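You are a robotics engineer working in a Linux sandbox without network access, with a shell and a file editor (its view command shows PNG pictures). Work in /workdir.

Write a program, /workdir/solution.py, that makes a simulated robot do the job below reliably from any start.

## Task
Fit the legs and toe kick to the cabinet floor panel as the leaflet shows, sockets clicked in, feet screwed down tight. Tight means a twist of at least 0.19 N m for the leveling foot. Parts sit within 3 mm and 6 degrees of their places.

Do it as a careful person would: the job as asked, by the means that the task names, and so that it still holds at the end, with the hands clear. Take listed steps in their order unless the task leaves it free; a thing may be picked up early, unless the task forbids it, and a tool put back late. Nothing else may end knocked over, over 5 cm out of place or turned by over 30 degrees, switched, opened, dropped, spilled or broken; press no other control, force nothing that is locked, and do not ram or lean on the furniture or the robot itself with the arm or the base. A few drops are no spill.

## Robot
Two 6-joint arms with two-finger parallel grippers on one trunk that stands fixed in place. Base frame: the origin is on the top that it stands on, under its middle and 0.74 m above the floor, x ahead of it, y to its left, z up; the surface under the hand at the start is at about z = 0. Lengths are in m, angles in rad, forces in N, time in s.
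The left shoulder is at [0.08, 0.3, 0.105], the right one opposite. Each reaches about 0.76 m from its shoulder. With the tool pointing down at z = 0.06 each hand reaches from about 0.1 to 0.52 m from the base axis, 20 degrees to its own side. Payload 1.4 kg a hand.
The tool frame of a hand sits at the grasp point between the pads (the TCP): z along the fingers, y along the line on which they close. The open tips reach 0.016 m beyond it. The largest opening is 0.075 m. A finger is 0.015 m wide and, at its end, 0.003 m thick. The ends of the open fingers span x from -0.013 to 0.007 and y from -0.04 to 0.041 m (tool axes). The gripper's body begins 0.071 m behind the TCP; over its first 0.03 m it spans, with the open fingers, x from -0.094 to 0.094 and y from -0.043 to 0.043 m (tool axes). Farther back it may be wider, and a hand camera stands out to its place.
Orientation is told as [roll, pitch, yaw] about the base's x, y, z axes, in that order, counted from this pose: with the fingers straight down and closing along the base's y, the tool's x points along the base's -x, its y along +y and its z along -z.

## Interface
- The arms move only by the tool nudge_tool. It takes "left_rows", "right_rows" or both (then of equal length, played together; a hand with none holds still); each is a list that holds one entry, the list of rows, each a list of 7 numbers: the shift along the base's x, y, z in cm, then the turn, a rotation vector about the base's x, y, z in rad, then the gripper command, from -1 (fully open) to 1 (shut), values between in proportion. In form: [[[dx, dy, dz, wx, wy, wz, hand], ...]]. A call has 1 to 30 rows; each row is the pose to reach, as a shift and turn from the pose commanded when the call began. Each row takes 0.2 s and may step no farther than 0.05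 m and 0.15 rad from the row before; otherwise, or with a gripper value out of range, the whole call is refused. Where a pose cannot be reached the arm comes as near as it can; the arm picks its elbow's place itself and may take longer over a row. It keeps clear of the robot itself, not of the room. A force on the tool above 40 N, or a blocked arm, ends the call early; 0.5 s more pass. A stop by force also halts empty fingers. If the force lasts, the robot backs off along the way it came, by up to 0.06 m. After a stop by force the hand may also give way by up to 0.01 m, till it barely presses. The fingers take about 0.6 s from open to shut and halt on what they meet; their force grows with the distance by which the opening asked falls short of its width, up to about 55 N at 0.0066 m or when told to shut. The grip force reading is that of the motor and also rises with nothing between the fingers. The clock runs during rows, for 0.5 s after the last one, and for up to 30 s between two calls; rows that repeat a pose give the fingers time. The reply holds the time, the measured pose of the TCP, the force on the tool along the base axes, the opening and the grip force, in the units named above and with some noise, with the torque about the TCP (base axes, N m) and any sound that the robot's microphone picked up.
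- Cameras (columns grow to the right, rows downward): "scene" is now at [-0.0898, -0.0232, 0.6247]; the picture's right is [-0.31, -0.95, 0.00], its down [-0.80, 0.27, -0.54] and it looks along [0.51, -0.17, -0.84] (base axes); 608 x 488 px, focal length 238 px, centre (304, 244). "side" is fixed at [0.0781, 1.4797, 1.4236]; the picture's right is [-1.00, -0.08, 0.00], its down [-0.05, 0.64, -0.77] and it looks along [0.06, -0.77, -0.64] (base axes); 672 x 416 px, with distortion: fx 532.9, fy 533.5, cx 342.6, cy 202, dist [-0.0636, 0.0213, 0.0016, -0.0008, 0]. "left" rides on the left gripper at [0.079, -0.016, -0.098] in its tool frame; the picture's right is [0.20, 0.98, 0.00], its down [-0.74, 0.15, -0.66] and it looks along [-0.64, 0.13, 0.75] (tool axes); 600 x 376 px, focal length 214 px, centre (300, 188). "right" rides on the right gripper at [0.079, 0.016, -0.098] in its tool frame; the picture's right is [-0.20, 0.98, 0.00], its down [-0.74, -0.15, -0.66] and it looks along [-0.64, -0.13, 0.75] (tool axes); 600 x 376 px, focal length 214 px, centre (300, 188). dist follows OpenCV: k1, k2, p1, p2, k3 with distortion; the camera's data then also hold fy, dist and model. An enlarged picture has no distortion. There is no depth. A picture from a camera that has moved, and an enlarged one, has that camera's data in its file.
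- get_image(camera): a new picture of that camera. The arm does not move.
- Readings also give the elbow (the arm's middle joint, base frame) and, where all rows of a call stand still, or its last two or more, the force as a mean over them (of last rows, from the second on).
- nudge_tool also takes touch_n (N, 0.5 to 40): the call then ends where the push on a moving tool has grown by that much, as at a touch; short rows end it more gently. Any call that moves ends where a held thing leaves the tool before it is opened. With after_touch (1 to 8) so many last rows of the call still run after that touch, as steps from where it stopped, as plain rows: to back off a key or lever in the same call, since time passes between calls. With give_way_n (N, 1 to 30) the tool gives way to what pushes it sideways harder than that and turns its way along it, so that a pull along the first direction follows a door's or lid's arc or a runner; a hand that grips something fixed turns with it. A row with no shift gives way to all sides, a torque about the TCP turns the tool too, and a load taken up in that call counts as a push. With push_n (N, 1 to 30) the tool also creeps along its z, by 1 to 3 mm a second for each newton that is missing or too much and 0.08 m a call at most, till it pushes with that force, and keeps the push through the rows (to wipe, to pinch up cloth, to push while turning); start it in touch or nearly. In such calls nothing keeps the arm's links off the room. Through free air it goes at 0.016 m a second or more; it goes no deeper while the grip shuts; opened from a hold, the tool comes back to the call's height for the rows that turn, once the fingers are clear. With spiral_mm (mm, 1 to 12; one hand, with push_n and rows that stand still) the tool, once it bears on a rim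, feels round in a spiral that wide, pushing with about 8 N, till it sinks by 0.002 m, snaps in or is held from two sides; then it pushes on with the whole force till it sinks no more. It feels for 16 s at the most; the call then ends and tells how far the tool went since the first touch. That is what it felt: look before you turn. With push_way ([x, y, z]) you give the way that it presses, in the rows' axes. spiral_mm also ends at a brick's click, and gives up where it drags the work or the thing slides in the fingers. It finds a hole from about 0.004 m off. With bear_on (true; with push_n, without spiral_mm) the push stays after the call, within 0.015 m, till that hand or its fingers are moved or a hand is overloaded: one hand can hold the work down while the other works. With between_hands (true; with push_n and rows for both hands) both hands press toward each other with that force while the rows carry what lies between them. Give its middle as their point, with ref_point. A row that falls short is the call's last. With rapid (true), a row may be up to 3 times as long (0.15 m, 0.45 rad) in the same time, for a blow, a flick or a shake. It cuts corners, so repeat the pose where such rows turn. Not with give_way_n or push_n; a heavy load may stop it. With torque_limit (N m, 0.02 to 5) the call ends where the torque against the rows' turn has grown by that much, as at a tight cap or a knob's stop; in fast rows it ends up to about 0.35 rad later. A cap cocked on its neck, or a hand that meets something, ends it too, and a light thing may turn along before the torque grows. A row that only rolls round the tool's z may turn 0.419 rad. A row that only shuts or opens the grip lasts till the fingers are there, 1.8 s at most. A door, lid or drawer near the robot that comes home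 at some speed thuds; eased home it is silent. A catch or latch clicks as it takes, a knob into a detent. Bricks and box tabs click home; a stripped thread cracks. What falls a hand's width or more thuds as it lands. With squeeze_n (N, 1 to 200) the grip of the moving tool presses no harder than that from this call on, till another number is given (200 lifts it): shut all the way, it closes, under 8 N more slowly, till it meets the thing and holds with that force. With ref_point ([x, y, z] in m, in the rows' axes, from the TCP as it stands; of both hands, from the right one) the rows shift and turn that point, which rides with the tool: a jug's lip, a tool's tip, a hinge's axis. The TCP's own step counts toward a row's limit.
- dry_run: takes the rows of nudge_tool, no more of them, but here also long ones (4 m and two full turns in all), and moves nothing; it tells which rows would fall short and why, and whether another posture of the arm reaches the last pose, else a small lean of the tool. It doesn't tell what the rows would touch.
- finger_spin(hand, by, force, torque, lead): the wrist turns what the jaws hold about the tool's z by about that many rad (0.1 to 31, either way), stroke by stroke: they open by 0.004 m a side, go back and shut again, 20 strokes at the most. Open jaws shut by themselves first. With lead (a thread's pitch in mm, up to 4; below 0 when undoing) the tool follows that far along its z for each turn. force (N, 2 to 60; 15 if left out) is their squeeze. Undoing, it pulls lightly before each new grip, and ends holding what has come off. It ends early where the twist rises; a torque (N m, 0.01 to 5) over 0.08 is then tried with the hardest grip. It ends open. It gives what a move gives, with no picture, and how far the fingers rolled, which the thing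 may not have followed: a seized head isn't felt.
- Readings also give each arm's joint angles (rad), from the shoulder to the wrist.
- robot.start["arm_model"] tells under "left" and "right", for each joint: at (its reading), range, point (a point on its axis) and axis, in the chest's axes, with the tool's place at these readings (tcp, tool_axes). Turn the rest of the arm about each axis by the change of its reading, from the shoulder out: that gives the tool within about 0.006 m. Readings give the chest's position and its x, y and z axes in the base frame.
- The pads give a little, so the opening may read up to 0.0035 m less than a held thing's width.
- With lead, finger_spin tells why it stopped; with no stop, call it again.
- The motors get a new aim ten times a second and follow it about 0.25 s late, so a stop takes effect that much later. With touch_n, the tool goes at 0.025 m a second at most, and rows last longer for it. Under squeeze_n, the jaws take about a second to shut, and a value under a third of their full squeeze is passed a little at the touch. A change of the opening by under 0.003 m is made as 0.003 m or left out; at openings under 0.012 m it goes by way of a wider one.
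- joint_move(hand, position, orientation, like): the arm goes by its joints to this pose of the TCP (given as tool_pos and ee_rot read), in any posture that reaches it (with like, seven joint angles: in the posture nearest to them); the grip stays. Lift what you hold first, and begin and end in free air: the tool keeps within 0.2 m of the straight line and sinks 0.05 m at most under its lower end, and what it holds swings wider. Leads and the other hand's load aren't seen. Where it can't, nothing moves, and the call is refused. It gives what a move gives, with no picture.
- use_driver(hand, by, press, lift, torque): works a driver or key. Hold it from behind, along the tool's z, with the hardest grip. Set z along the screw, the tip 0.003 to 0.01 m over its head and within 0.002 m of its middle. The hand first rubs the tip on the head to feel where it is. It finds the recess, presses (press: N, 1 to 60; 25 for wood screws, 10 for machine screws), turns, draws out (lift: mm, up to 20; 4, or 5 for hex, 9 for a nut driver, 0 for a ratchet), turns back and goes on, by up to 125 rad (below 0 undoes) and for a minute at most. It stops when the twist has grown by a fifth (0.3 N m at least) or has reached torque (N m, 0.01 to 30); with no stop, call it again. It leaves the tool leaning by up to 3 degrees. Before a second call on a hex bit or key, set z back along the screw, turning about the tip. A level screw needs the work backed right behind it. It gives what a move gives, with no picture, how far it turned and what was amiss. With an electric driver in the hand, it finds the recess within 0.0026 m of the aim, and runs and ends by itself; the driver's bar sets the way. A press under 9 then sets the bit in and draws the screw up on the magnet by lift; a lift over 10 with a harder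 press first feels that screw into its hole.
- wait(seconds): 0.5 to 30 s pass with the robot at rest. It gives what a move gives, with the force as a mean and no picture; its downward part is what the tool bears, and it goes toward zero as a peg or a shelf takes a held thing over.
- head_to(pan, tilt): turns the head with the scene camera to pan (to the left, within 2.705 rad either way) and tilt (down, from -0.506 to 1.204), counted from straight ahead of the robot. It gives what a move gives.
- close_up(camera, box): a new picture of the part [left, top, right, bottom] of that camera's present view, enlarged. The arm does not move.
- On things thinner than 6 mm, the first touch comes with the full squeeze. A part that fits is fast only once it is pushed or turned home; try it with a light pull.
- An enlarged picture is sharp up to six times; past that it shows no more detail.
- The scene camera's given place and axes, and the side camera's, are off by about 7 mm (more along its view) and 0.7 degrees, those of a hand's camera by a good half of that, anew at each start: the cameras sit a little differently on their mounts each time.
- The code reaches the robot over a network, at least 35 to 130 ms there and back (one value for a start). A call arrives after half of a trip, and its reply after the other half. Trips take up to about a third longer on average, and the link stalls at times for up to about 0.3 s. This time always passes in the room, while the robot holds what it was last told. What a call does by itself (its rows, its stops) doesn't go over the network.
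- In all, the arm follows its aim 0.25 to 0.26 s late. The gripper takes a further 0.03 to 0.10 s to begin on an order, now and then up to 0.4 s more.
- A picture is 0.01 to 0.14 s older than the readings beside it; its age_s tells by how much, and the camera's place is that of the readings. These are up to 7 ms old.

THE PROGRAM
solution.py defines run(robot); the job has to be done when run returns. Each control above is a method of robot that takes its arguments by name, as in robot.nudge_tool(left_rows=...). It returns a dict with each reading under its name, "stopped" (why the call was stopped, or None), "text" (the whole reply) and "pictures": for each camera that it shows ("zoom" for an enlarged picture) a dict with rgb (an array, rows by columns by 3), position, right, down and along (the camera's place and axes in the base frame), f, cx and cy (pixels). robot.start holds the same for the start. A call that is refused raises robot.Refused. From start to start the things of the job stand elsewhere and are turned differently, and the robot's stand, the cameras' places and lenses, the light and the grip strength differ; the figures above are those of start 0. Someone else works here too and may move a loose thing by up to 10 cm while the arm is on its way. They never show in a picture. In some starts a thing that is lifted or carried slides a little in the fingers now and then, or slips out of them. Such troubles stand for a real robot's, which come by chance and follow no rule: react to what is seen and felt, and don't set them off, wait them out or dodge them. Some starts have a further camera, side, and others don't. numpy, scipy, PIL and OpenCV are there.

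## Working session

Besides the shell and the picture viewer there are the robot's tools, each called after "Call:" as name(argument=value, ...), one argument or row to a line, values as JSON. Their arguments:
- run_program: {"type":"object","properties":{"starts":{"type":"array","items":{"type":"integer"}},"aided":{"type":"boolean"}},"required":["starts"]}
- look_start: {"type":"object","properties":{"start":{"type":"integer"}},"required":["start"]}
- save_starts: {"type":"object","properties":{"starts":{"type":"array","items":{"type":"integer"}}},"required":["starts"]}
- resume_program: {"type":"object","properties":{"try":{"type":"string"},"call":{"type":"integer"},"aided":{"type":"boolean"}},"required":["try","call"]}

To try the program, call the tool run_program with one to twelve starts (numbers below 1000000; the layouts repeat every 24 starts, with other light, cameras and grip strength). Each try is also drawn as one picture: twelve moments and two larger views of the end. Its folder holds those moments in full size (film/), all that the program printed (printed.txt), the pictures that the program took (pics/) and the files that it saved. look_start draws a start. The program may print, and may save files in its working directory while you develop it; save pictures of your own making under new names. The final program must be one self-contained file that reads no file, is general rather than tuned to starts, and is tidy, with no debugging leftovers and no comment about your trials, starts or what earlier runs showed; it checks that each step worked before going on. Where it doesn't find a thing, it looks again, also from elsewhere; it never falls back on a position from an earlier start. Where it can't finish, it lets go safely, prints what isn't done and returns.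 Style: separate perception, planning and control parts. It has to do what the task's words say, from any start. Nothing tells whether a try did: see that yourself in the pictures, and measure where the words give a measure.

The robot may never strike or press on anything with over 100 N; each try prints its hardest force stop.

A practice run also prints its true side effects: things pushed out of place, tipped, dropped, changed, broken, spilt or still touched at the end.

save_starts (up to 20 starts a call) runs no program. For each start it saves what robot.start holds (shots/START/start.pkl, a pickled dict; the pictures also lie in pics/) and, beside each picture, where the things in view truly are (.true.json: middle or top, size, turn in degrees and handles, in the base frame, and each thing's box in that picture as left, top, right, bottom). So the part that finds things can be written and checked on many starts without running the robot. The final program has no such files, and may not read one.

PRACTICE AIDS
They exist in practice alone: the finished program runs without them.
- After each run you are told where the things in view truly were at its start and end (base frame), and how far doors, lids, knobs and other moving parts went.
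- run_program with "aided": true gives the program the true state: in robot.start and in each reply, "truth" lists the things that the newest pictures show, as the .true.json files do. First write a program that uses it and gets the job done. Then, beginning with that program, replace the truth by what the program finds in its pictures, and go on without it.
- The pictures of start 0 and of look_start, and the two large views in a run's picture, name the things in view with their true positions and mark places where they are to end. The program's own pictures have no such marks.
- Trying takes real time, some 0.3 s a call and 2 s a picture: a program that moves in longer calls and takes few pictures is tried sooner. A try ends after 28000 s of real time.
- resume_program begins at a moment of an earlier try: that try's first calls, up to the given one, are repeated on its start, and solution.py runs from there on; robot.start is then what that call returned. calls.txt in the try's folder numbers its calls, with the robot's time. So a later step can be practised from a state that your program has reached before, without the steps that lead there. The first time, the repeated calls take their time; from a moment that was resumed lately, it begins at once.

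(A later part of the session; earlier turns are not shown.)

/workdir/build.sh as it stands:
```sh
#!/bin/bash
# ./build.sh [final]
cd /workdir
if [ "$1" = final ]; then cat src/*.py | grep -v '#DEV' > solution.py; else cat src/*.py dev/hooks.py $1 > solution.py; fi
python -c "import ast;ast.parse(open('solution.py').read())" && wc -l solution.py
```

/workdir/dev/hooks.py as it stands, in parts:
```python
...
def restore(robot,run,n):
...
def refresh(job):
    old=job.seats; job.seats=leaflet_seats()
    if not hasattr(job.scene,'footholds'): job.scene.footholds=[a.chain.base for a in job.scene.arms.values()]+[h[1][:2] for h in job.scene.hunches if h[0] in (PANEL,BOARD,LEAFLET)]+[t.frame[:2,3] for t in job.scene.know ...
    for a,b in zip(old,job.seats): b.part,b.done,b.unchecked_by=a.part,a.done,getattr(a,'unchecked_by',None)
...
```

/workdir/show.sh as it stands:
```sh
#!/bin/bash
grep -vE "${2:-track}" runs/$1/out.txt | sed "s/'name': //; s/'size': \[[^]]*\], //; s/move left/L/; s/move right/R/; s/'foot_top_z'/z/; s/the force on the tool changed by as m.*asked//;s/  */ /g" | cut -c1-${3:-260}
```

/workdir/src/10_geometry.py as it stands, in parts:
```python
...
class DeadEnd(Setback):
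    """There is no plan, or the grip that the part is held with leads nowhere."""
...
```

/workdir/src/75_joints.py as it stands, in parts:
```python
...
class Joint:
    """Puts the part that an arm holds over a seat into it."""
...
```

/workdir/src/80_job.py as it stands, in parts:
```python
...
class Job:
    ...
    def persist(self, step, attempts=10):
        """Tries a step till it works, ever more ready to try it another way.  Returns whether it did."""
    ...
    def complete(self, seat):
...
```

```bash
cd /workdir; grep -E "CARRY|pushed| at |FITTED|MOVED|SETBACK|true|track (kick|floor)" runs/056_start137/out.txt | sed "s/'name': //; s/'size': \[[^]]*\], //; s/  */ /g" | cut -c1-170 | sed -n '1,75p'
```

```text
[242 0s] CARRY left kick board clip [ 0.39 0.26 -0. ] [ 0.36 -0.04 0.02] True 8.432859028127258 [ 26.1 6.99 -148.02]
[246 9s] track kick board clip q 0.73 n 173 s 12.4 d 0.19 [383 259 0] True err [ 3.5 -0.6 -0.4] yaw -0.9 tilt 0/0.2
[247 10s] track kick board clip q 0.79 n 173 s 2.2 d 0.19 [386 259 0] True err [ 6.4 -0.7 0.1] yaw -0.9 tilt 0/0.1
[249 13s] track kick board clip q 0.79 n 173 s 0.7 d 0.17 [386 259 0] True err [ 6.5 -0.8 0.1] yaw -0.9 tilt 0/0.1
[256 29s] track floor panel q 0.92 n 254 s 10.5 d 0.28 [ 300 -169 -1] True err [-0. 0.8 -1.1] yaw -0.8 tilt 0/0.5
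[256 29s] track kick board clip q 0.77 n 154 s 1.5 d 0.15 [358 -35 71] True err [ 1. -2. -0.6] yaw -0.6 tilt 1/0.8
[257 30s] track floor panel q 0.93 n 124 s 3.1 d 0.28 [ 300 -171 0] True err [-0. -1.4 0.5] yaw -0.7 tilt 0/0.2
[257 30s] track kick board clip q 0.78 n 153 s 0.2 d 0.15 [358 -35 71] True err [ 1. -2. -0.8] yaw -0.5 tilt 1/0.8
[260 39s] track floor panel q 0.91 n 254 s 23.4 d 0.27 [ 302 -171 1] True err [ 1.7 -0.8 0.7] yaw -0.5 tilt 0/0.1
[260 39s] track kick board clip q 0.77 n 152 s 0.3 d 0.15 [356 -35 53] True err [ 1.2 -1.3 -1. ] yaw -0.5 tilt 0/0.2
[261 40s] track floor panel q 0.90 n 98 s 6.6 d 0.27 [ 300 -171 1] True err [ 0.3 -1. 0.5] yaw -0.6 tilt 0/0.2
[261 40s] track kick board clip q 0.79 n 153 s 0.1 d 0.15 [356 -35 53] True err [ 1.2 -1.3 -1.4] yaw -0.6 tilt 0/0.1
[262 44s] at [-1.86 -1.13 -0.23 -2.12 3.93 -2.82]
[263 46s] at [-3.09 -0.47 -2.56 -1.32 12.33 -1.32]
[264 58s] at [ -5.13 0.43 -19.64 7.8 35.46 4.71]
[266 66s] true {'kick board clip', 'centre': [0.367, -0.034, 0.037], 'yaw': -90.0, 'tilt': 0, 'foot_top_z': [0.022, 0.052]}
[266 66s] true {'kick board clip', 'centre': [0.367, -0.034, 0.037], 'yaw': -90.0, 'tilt': 0, 'foot_top_z': [0.022, 0.052]}
[268 70s] pushed 12 [-3.35 0.02 -1.85 -0.06 6.7 -2.82] 
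[271 74s] track floor panel q 0.90 n 254 s 11.8 d 0.27 [ 299 -169 1] True err [-0.3 0.6 0.6] yaw -1.1 tilt 0/0.1
[271 74s] track kick board clip q 0.69 n 130 s 3.2 d 0.18 [355 -35 22] True err [ 1.7 -0.9 -0.3] yaw -0.5 tilt 0/0.1
[272 75s] track kick board clip q 0.79 n 125 s 1.9 d 0.18 [355 -35 22] True err [ 1.8 -0.9 -0.5] yaw -0.7 tilt 0/0.1
[272 75s] FITTED kick board clip [ 0. 0.47 -0.87 -0.06 1.77 -7.95]
[272 76s] CARRY left kick board clip [ 0.39 0.16 -0. ] [ 0.1 -0.08 0. ] False 11.975159102256882 [ 0. 0. 20.]
[276 83s] track kick board clip q 0.79 n 175 s 12.4 d 0.19 [385 158 -2] True err [ 4. 0.1 -1.8] yaw -1.0 tilt 0/0.4
[277 84s] track kick board clip q 0.82 n 175 s 1.3 d 0.19 [386 157 0] True err [ 4.9 -1.4 -0.2] yaw -1.0 tilt 0/0.2
[279 87s] track kick board clip q 0.83 n 174 s 1.7 d 0.17 [386 157 -1] True err [ 4.9 -1.5 -0.8] yaw -1.0 tilt 0/0.2
[287 105s] track floor panel q 0.77 n 165 s 11.9 d 0.31 [ 297 -172 0] True err [-2.5 -1.8 0.1] yaw -1.4 tilt 0/0.1
[287 105s] track kick board clip q 0.77 n 113 s 0.9 d 0.15 [104 -72 46] True err [ 0.7 0.9 -0.7] yaw -1.0 tilt 1/1.5
[288 106s] track kick board clip q 0.78 n 113 s 1.0 d 0.14 [103 -72 46] True err [ 0.5 0.9 -0.6] yaw -0.9 tilt 1/1.4
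[292 117s] CARRY right kick board clip [ 0.1 -0.08 0. ] [ 0.35 -0.31 0.02] True 6.9592624830166665 [ 0. 0. 20.]
[295 124s] track floor panel q 0.87 n 125 s 2.1 d 0.34 [ 298 -169 1] True err [-1.2 0.5 0.9] yaw -1.3 tilt 0/0.2
[295 124s] track kick board clip q 0.81 n 174 s 1.2 d 0.19 [ 99 -79 -1] True err [ 1. 1.9 -0.5] yaw -0.4 tilt 0/0.1
[296 125s] track kick board clip q 0.82 n 174 s 1.5 d 0.19 [ 98 -79 0] True err [ 0.7 1.4 -0.4] yaw -0.5 tilt 0/0.1
[298 128s] track floor panel q 0.88 n 102 s 3.5 d 0.33 [ 298 -171 1] True err [-0.7 -1. 1. ] yaw -1.5 tilt 0/0.2
[298 128s] track kick board clip q 0.81 n 171 s 9.8 d 0.17 [ 99 -80 0] True err [ 1.8 1.2 -0.2] yaw -0.5 tilt 0/0.1
[304 140s] track floor panel q 0.81 n 145 s 7.6 d 0.25 [ 299 -172 0] True err [-0.4 -2.4 -0. ] yaw -1.3 tilt 0/0.1
[304 140s] track kick board clip q 0.72 n 108 s 1.0 d 0.15 [ 346 -304 68] True err [-1.9 -1.9 -1.7] yaw -1.1 tilt 1/1.2
[304 140s] track kick board clip q 0.74 n 98 s 0.9 d 0.34 [354 -36 22] True err [ 1.5 -2. -0. ] yaw -0.8 tilt 0/0.0
[305 141s] track kick board clip q 0.78 n 108 s 1.8 d 0.15 [ 345 -304 68] True err [-2. -1.9 -1. ] yaw -0.9 tilt 1/1.0
[309 153s] track floor panel q 0.83 n 150 s 0.4 d 0.23 [ 298 -171 0] True err [-0.7 -0.8 0.4] yaw -1.3 tilt 0/0.1
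[309 153s] track kick board clip q 0.71 n 108 s 0.3 d 0.15 [ 353 -308 53] True err [-2. -2.7 -1. ] yaw -1.4 tilt 1/0.2
[309 153s] track kick board clip q 0.69 n 86 s 1.7 d 0.34 [354 -36 22] True err [ 1.5 -1.9 0.3] yaw -0.8 tilt 0/0.1
[310 154s] track kick board clip q 0.74 n 108 s 1.6 d 0.15 [ 352 -308 54] True err [-2.4 -2.6 -0.3] yaw -1.4 tilt 1/0.4
[311 158s] at [ 1.26 0.68 -1.78 1.95 -0.98 0.11]
[312 160s] at [ 0.62 0.99 -7.69 2.92 8.66 0.2 ]
[312 160s] at [ 0.62 0.99 -7.69 2.92 8.66 0.2 ]
[314 165s] true {'kick board clip', 'centre': [0.369, -0.304, 0.037], 'yaw': -89.0, 'tilt': 0, 'foot_top_z': [0.022, 0.053]}
[314 165s] true {'kick board clip', 'centre': [0.369, -0.304, 0.037], 'yaw': -89.0, 'tilt': 0, 'foot_top_z': [0.022, 0.053]}
[316 170s] pushed 12 [ 0.22 0.29 -0.56 1.31 0.56 0.28] 
[319 173s] track floor panel q 0.83 n 151 s 1.5 d 0.24 [ 298 -172 1] True err [-1.1 -1.6 0.8] yaw -1.3 tilt 0/0.1
[319 173s] track kick board clip q 0.75 n 120 s 4.5 d 0.19 [ 352 -306 21] True err [-2.7 -2.4 -0.7] yaw -1.1 tilt 0/0.5
[319 173s] track kick board clip q 0.71 n 94 s 2.7 d 0.34 [354 -36 23] True err [ 1.2 -1.9 0.6] yaw -0.7 tilt 0/0.2
[320 173s] track kick board clip q 0.80 n 122 s 1.2 d 0.19 [ 352 -306 22] True err [-2.6 -2.3 -0.4] yaw -1.2 tilt 0/0.5
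[320 174s] FITTED kick board clip [-0.3 0.14 -0.58 1.57 8.76 3.1 ]
```

```bash
cd /workdir; cat > dev/r.py <<'E'

def run(robot):
    job,more=restore(robot,'053_start141',377); refresh(job)
    orig=Joint.make; n=[0]
    def make(self):
        n[0]+=1
        if n[0]==1: raise DeadEnd('forced')
        return orig(self)
    Joint.make=make
    for seat in job.seats[:11]:
        if not seat.done and not job.persist(lambda: job.complete(seat)): break
    print([s.kind.name for s in job.seats[:11] if not s.done])
E
./build.sh dev/r.py
```

```text
2613 solution.py
```

Call:
resume_program(
  try="runs/053_start141",
  call=377,
  aided=true,
)

```text
start 141: the program ran to its end; ended at 806 s after 109 calls; force stops 0; side effects: none; picture: runs/057_start141/film.png
truly, at the start (base frame, m): leg post middle [0.21, -0.425, 0.057], turned -90.0 degrees; leg post middle [0.28, -0.425, 0.057], turned -90.0 degrees; leg post middle [0.35, -0.425, 0.057], turned -90.0 degrees; leg post middle [0.42, -0.425, 0.057], turned -90.0 degrees; kick board clip middle [0.385, 0.166, 0.015], turned -123.0 degrees; kick board clip middle [0.386, 0.273, 0.015], turned -110.0 degrees; toe kick board middle [0.365, 0.08, 0.042], turned 0.0 degrees; leg socket middle [0.124, 0.049, 0.019], turned -74.0 degrees; leveling foot middle [0.121, -0.454, 0.02], turned -79.0 degrees; leg socket middle [0.174, 0.184, 0.019], turned -100.0 degrees; leveling foot middle [0.098, -0.595, 0.02], turned -83.0 degrees; leg socket middle [0.288, 0.16, 0.019], turned -79.0 degrees; leveling foot middle [0.389, -0.535, 0.02], turned -53.0 degrees; leg socket middle [0.289, 0.272, 0.019], turned -29.0 degrees; leveling foot middle [0.223, -0.539, 0.02], turned -43.0 degrees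; cabinet floor panel middle [0.3, -0.17, 0.009], turned -90.0 degrees
truly, at the end (base frame, m): leg post middle [0.225, -0.305, 0.075], turned -91.0 degrees; leg post middle [0.225, -0.035, 0.075], turned -32.0 degrees; leg post middle [0.355, -0.305, 0.075], turned -90.0 degrees; leg post middle [0.355, -0.035, 0.075], turned -31.0 degrees; kick board clip middle [0.37, -0.305, 0.038], turned -90.0 degrees; kick board clip middle [0.37, -0.035, 0.038], turned -90.0 degrees; toe kick board middle [0.399, -0.17, 0.062], turned 90.0 degrees; leg socket middle [0.355, -0.305, 0.027], turned -150.0 degrees; leg socket middle [0.225, -0.305, 0.027], turned -31.0 degrees; leveling foot middle [0.098, -0.595, 0.02], turned -83.0 degrees; leg socket middle [0.225, -0.035, 0.027], turned -91.0 degrees; leveling foot middle [0.389, -0.535, 0.02], turned -53.0 degrees; leg socket middle [0.355, -0.035, 0.027], turned -91.0 degrees; leveling foot middle [0.223, -0.539, 0.02], turned -43.0 degrees; cabinet floor panel middle [0.3, -0.17, 0.009], turned -90.0 degrees; cabinet base leaflet middle [0.58, -0.226, 0.133], turned -89.0 degrees
Setback: forced
[]
```

```bash
cd /workdir; ./show.sh 057_start141 "track (leg|kick|floor|lev)|try " 170 | sed -n '/SETBACK/,$p' | head -70
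```

```text
[403 54s] SETBACK forced 
[403 54s] checkpoint 403 []
[404 58s] L t 674.6 tool [190.9 453.8 203.2] lead [1497 147 -49 -322 -16 278] F [2.2, 1.5, 2.8] T [0.0, -0.16, 0.07] w 0.075 
[405 72s] R t 682.4 tool [ 439.2 -130.4 157.8] lead [ -44 -114 236 -29 123 -17] F [-9.5, -2.0, -6.5] T [-0.06, -0.13, 0.04] w 0.0117 
[406 73s] R t 683.8 tool [ 437.1 -106.9 202.7] lead [ -72 100 -1 147 -159 -550] F [3.8, -0.1, -3.4] T [0.01, 0.09, 0.14] w 0.0117 
[407 76s] R t 685.6 tool [265.8 17.8 247.3] lead [-725 56 108 -218 -752 -838] F [-1.8, -5.1, -8.3] T [0.14, 0.01, 0.15] w 0.0117 
[408 78s] R t 687.6 tool [347.1 78.2 149.3] lead [ 81 -392 131 87 -183 -844] F [-6.6, -10.0, -7.9] T [-0.06, 0.11, 0.09] w 0.0117 
[409 79s] R t 688.6 tool [362.6 75.1 111.8] lead [ 36 -83 -11 -7 64 74] F [-0.8, 0.3, -0.4] T [-0.12, 0.11, -0.05] w 0.0117 
[410 84s] L t 692.1 tool [ 93.1 109.9 257.1] lead [-2148 88 146 -52 84 -623] F [3.0, 1.3, -4.2] T [-0.1, 0.0, -0.14] w 0.075 
[411 84s] track toe kick board q 0.75 n 172 s 6.8 d 0.46 [366 75 46] True err [ 6.7 -0.2 0.8] yaw 0.3 tilt 1/1.4
[412 86s] track toe kick board q 0.81 n 129 s 1.7 d 0.46 [367 75 45] True err [ 7.5 -0.7 -0.1] yaw 0.3 tilt 1/1.3
[412 86s] aside True [28.9 0.14 59.76] [ 1.92 -1.92 -0.52]
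[413 87s] track toe kick board q 0.81 n 92 s 2.5 d 0.17 [368 75 45] True err [ 8. -0.5 -0.3] yaw 0.3 tilt 1/0.9
[414 87s] track toe kick board q 0.82 n 92 s 1.5 d 0.17 [368 75 45] True err [ 8.1 -0.4 -0.3] yaw 0.4 tilt 1/0.9
[415 91s] R t 696.4 tool [364.6 78.2 88.7] lead [ -1 -3 -81 51 0 -5] F [5.1, 7.5, 1.9] T [-0.1, -0.01, 0.0] w 0.0117 
[416 95s] R t 699.5 tool [361.8 78.5 92.7] lead [ -2 -20 29 -41 11 2] F [4.8, 7.0, 1.0] T [-0.1, 0.14, 0.04] w 0.0117 
[417 99s] R t 702.8 tool [365. 79.2 91.5] lead [ 2 -26 6 -16 8 3] F [-0.7, -1.5, -3.6] T [-0.05, 0.05, 0.08] w 0.0117 
[418 104s] R t 706.6 tool [366.9 78.6 71.8] lead [ 1 2 -139 108 7 -2] F [6.6, 11.8, 2.0] T [-0.14, 0.23, -0.02] w 0.0117 
[419 106s] R t 708.6 tool [365.2 78.7 70.6] lead [ 0 -21 4 -30 11 -2] F [0.1, 0.5, -0.3] T [-0.02, -0.01, 0.0] w 0.0357 
[420 106s] R t 709.8 tool [365.3 79.2 122.5] lead [ 2 -37 235 -231 13 2] F [-5.7, -10.4, -4.8] T [0.07, -0.06, 0.03] w 0.0357 
[420 107s] CARRY right toe kick board [0.37 0.08 0. ] [ 0.41 -0.17 0.03] True 6.072219954625979 [ 23.51 -23.51 87.75]
[421 110s] R t 714.3 tool [ 191.9 -455.3 204.3] lead [1772 1080 -928 -114 365 840] F [3.4, -0.4, 2.6] T [-0.06, 0.02, -0.11] w 0.0357 
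[422 112s] L t 717.3 tool [321.1 165.2 225.1] lead [ 571 -359 94 54 -141 1828] F [-4.1, 2.1, -5.7] T [-0.06, 0.01, 0.09] w 0.075 
[423 113s] track toe kick board q 0.76 n 260 s 2.2 d 0.36 [372 79 5] True err [7.3 1. 0.7] yaw 0.4 tilt 0/0.2
[424 114s] track toe kick board q 0.89 n 98 s 0.9 d 0.36 [372 78 4] True err [6.8 0.2 0.4] yaw 0.4 tilt 0/0.1
[425 115s] L t 719.7 tool [268.7 94. 172. ] lead [-241 -57 -128 173 15 -757] F [1.1, 0.5, 2.7] T [0.1, 0.06, -0.05] w 0.075 
[426 115s] track toe kick board q 0.72 n 260 s 5.1 d 0.30 [372 77 5] True err [ 6.9 -0.7 1. ] yaw 0.3 tilt 0/0.1
[427 116s] track toe kick board q 0.87 n 78 s 0.9 d 0.30 [372 78 5] True err [6.7 0. 0.6] yaw 0.3 tilt 0/0.1
[428 119s] L t 724.3 tool [191.1 456.9 202. ] lead [1806 318 -96 -182 22 -439] F [2.2, -0.2, 1.9] T [0.1, 0.09, 0.02] w 0.075 
[429 122s] R t 728.6 tool [399. 42.9 147.7] lead [-1647 -952 823 236 -229 -648] F [-6.5, -9.1, -4.0] T [-0.04, 0.09, 0.1] w 0.0357 
[430 123s] R t 729.7 tool [368.7 76.1 112.2] lead [-121 -72 -2 -36 -119 -178] F [0.4, 0.4, 0.7] T [-0.05, 0.03, 0.06] w 0.0357 
[431 123s] track toe kick board q 0.79 n 195 s 4.2 d 0.20 [372 78 5] True err [ 7.1 -0.5 0.6] yaw 0.2 tilt 0/0.2
[432 124s] track toe kick board q 0.78 n 195 s 6.8 d 0.20 [372 78 4] True err [6.5 0.3 0.4] yaw 0.4 tilt 0/0.1
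[433 126s] R t 733.3 tool [370.2 80.5 94.1] lead [ 1 21 -98 105 -7 -1] F [3.3, 6.0, 2.2] T [-0.04, 0.11, 0.02] w 0.0357 
[434 126s] track toe kick board q 0.76 n 200 s 1.2 d 0.19 [372 78 5] True err [ 6.8 -0.1 0.5] yaw 0.3 tilt 0/0.2
[435 129s] R t 736.6 tool [366.5 78.7 66.2] lead [ -5 -7 -112 91 1 -4] F [6.6, 10.0, 2.3] T [-0.12, 0.08, -0.01] w 0.0357 
[435 129s] pick miss [ 0.42 0.76 3.13 7.81 -13.82 -3.24] [ -0.96 -0.96 -5.55 -16.56 14.72 0.98]
[436 131s] R t 739.8 tool [366.7 78.1 67.9] lead [ 2 -13 14 -18 5 4] F [1.6, 3.8, 2.3] T [-0.12, 0.03, -0.04] w 0.0357 
[436 131s] pick miss [ 0.65 0.2 4.84 7.65 -8.02 -0.17] [ -0.51 -0.82 -2.16 -12.73 10.71 0.89]
[437 133s] R t 743.0 tool [366.2 78.5 66.1] lead [ 0 -8 5 -8 2 0] F [1.8, 2.8, 2.7] T [-0.1, 0.05, 0.0] w 0.0357 
[437 133s] pick miss [ 0.15 0.56 3.04 9.42 -7.01 -0.16] [-0.4 -0.43 -0.03 -8.02 7.21 0.81]
[438 135s] R t 744.2 tool [365.8 78.3 66.1] lead [ -1 -3 9 -13 0 0] F [-0.1, -0.6, -0.2] T [-0.05, 0.03, -0.03] w 0.0117 
[438 135s] gripped 0.0117 0.012
[439 136s] R t 745.6 tool [363.8 75.4 109.8] lead [ 4 -12 201 -208 9 0] F [-5.4, -7.3, -5.9] T [0.05, -0.07, -0.05] w 0.0117 
[440 140s] R t 748.0 tool [289.2 27.2 243.8] lead [ -70 438 -164 -78 71 318] F [1.5, 2.6, -1.4] T [0.08, -0.07, -0.07] w 0.0117 
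[441 143s] R t 750.6 tool [290.3 -74.4 281.8] lead [ 369 259 -182 -107 728 1457] F [2.3, 2.4, 1.1] T [0.01, -0.09, -0.06] w 0.0117 
[442 145s] R t 752.6 tool [ 451.3 -135.4 155.8] lead [ 357 -407 -45 227 79 252] F [-1.8, 0.7, 0.2] T [-0.17, 0.19, -0.09] w 0.0117 
[443 147s] R t 753.8 tool [ 407.3 -177.8 121.5] lead [ 68 22 -135 -176 -10 155] F [-1.8, 0.9, -4.2] T [-0.08, -0.11, -0.08] w 0.0117 
[444 151s] L t 757.5 tool [303. 80.7 231. ] lead [-1574 -331 322 174 33 -550] F [-0.1, 1.2, -1.4] T [0.0, -0.09, -0.08] w 0.075 
[445 152s] track toe kick board q 0.77 n 260 s 0.6 d 0.42 [ 405 -173 59] True err [ 9.1 -0.6 0.5] yaw -0.1 tilt 2/1.9
[446 153s] track toe kick board q 0.86 n 146 s 0.3 d 0.42 [ 405 -172 59] True err [ 8.9 -0.5 0.3] yaw 0.1 tilt 2/1.7
[446 153s] aside True [25.57 0.09 56.94] [ 1.92 -1.93 -0.53]
[447 154s] track toe kick board q 0.87 n 85 s 6.3 d 0.17 [ 404 -173 59] True err [ 8.1 -0.7 -0.1] yaw -0.1 tilt 2/2.2
[448 155s] track toe kick board q 0.87 n 85 s 1.1 d 0.17 [ 404 -173 59] True err [ 8.5 -0.9 -0.1] yaw -0.2 tilt 2/2.3
[449 159s] R t 762.1 tool [ 405.2 -177.5 113.7] lead [ 0 -11 -58 48 1 1] F [6.2, 1.6, 2.4] T [0.08, 0.13, -0.02] w 0.0117 
[450 164s] R t 765.3 tool [ 405.5 -179.9 117.6] lead [ 0 -17 12 -22 -14 3] F [6.0, 0.8, -0.1] T [-0.09, 0.07, 0.01] w 0.0117 
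[451 167s] R t 768.5 tool [ 406.5 -179.1 120.1] lead [ -2 -19 5 -13 -11 0] F [8.8, 0.6, 0.5] T [-0.08, 0.16, -0.03] w 0.0117 
[452 168s] track toe kick board q 0.77 n 260 s 0.4 d 0.42 [ 406 -173 57] True err [ 9.3 -1.3 -0.7] yaw 0.2 tilt 0/0.4
[453 169s] track toe kick board q 0.87 n 148 s 1.1 d 0.42 [ 406 -172 57] True err [ 9.3 -1. -0.6] yaw 0.3 tilt 0/0.3
[453 169s] aside True [25.47 -0.12 57.68] [ 1.92 -1.93 -0.52]
[454 170s] track toe kick board q 0.84 n 86 s 2.8 d 0.17 [ 405 -172 57] True err [ 8.2 -0.8 -0.7] yaw 0.2 tilt 0/0.5
[455 171s] track toe kick board q 0.84 n 86 s 0.9 d 0.17 [ 405 -172 57] True err [ 8.4 -0.9 -0.8] yaw 0.2 tilt 0/0.5
[456 175s] R t 773.3 tool [ 406. -177.6 109. ] lead [ -5 -18 -50 38 -14 -2] F [7.8, 0.2, 0.7] T [-0.05, 0.12, 0.01] w 0.0117 
[456 175s] at [-0.7 0.41 -6.16 -2.65 3.29 0.4 ]
[456 175s] at [-0.7 0.41 -6.16 -2.65 3.29 0.4 ]
[456 175s] at [-0.7 0.41 -6.16 -2.65 3.29 0.4 ]
[457 177s] R t 774.7 tool [ 405.9 -178.3 90.7] lead [ -1 -23 -67 58 -14 1] F [5.2, 0.7, -0.3] T [-0.03, 0.07, 0.02] w 0.0117 
[458 182s] R t 776.9 tool [ 406.6 -180.1 85.4] lead [ 1 -26 -4 -8 -21 2] F [-1.1, 0.9, 6.4] T [-0.01, 0.02, 0.0] w 0.0117 
[458 182s] true {'toe kick board', 'centre': [0.398, -0.172, 0.062], 'yaw': 90.0, 'tilt': 0, z: [0.024, 0.1]}
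[458 182s] true {'toe kick board', 'centre': [0.398, -0.172, 0.062], 'yaw': 90.0, 'tilt': 0, z: [0.024, 0.1]}
```

```bash
cd /workdir; ./build.sh
```

```text
2601 solution.py
```

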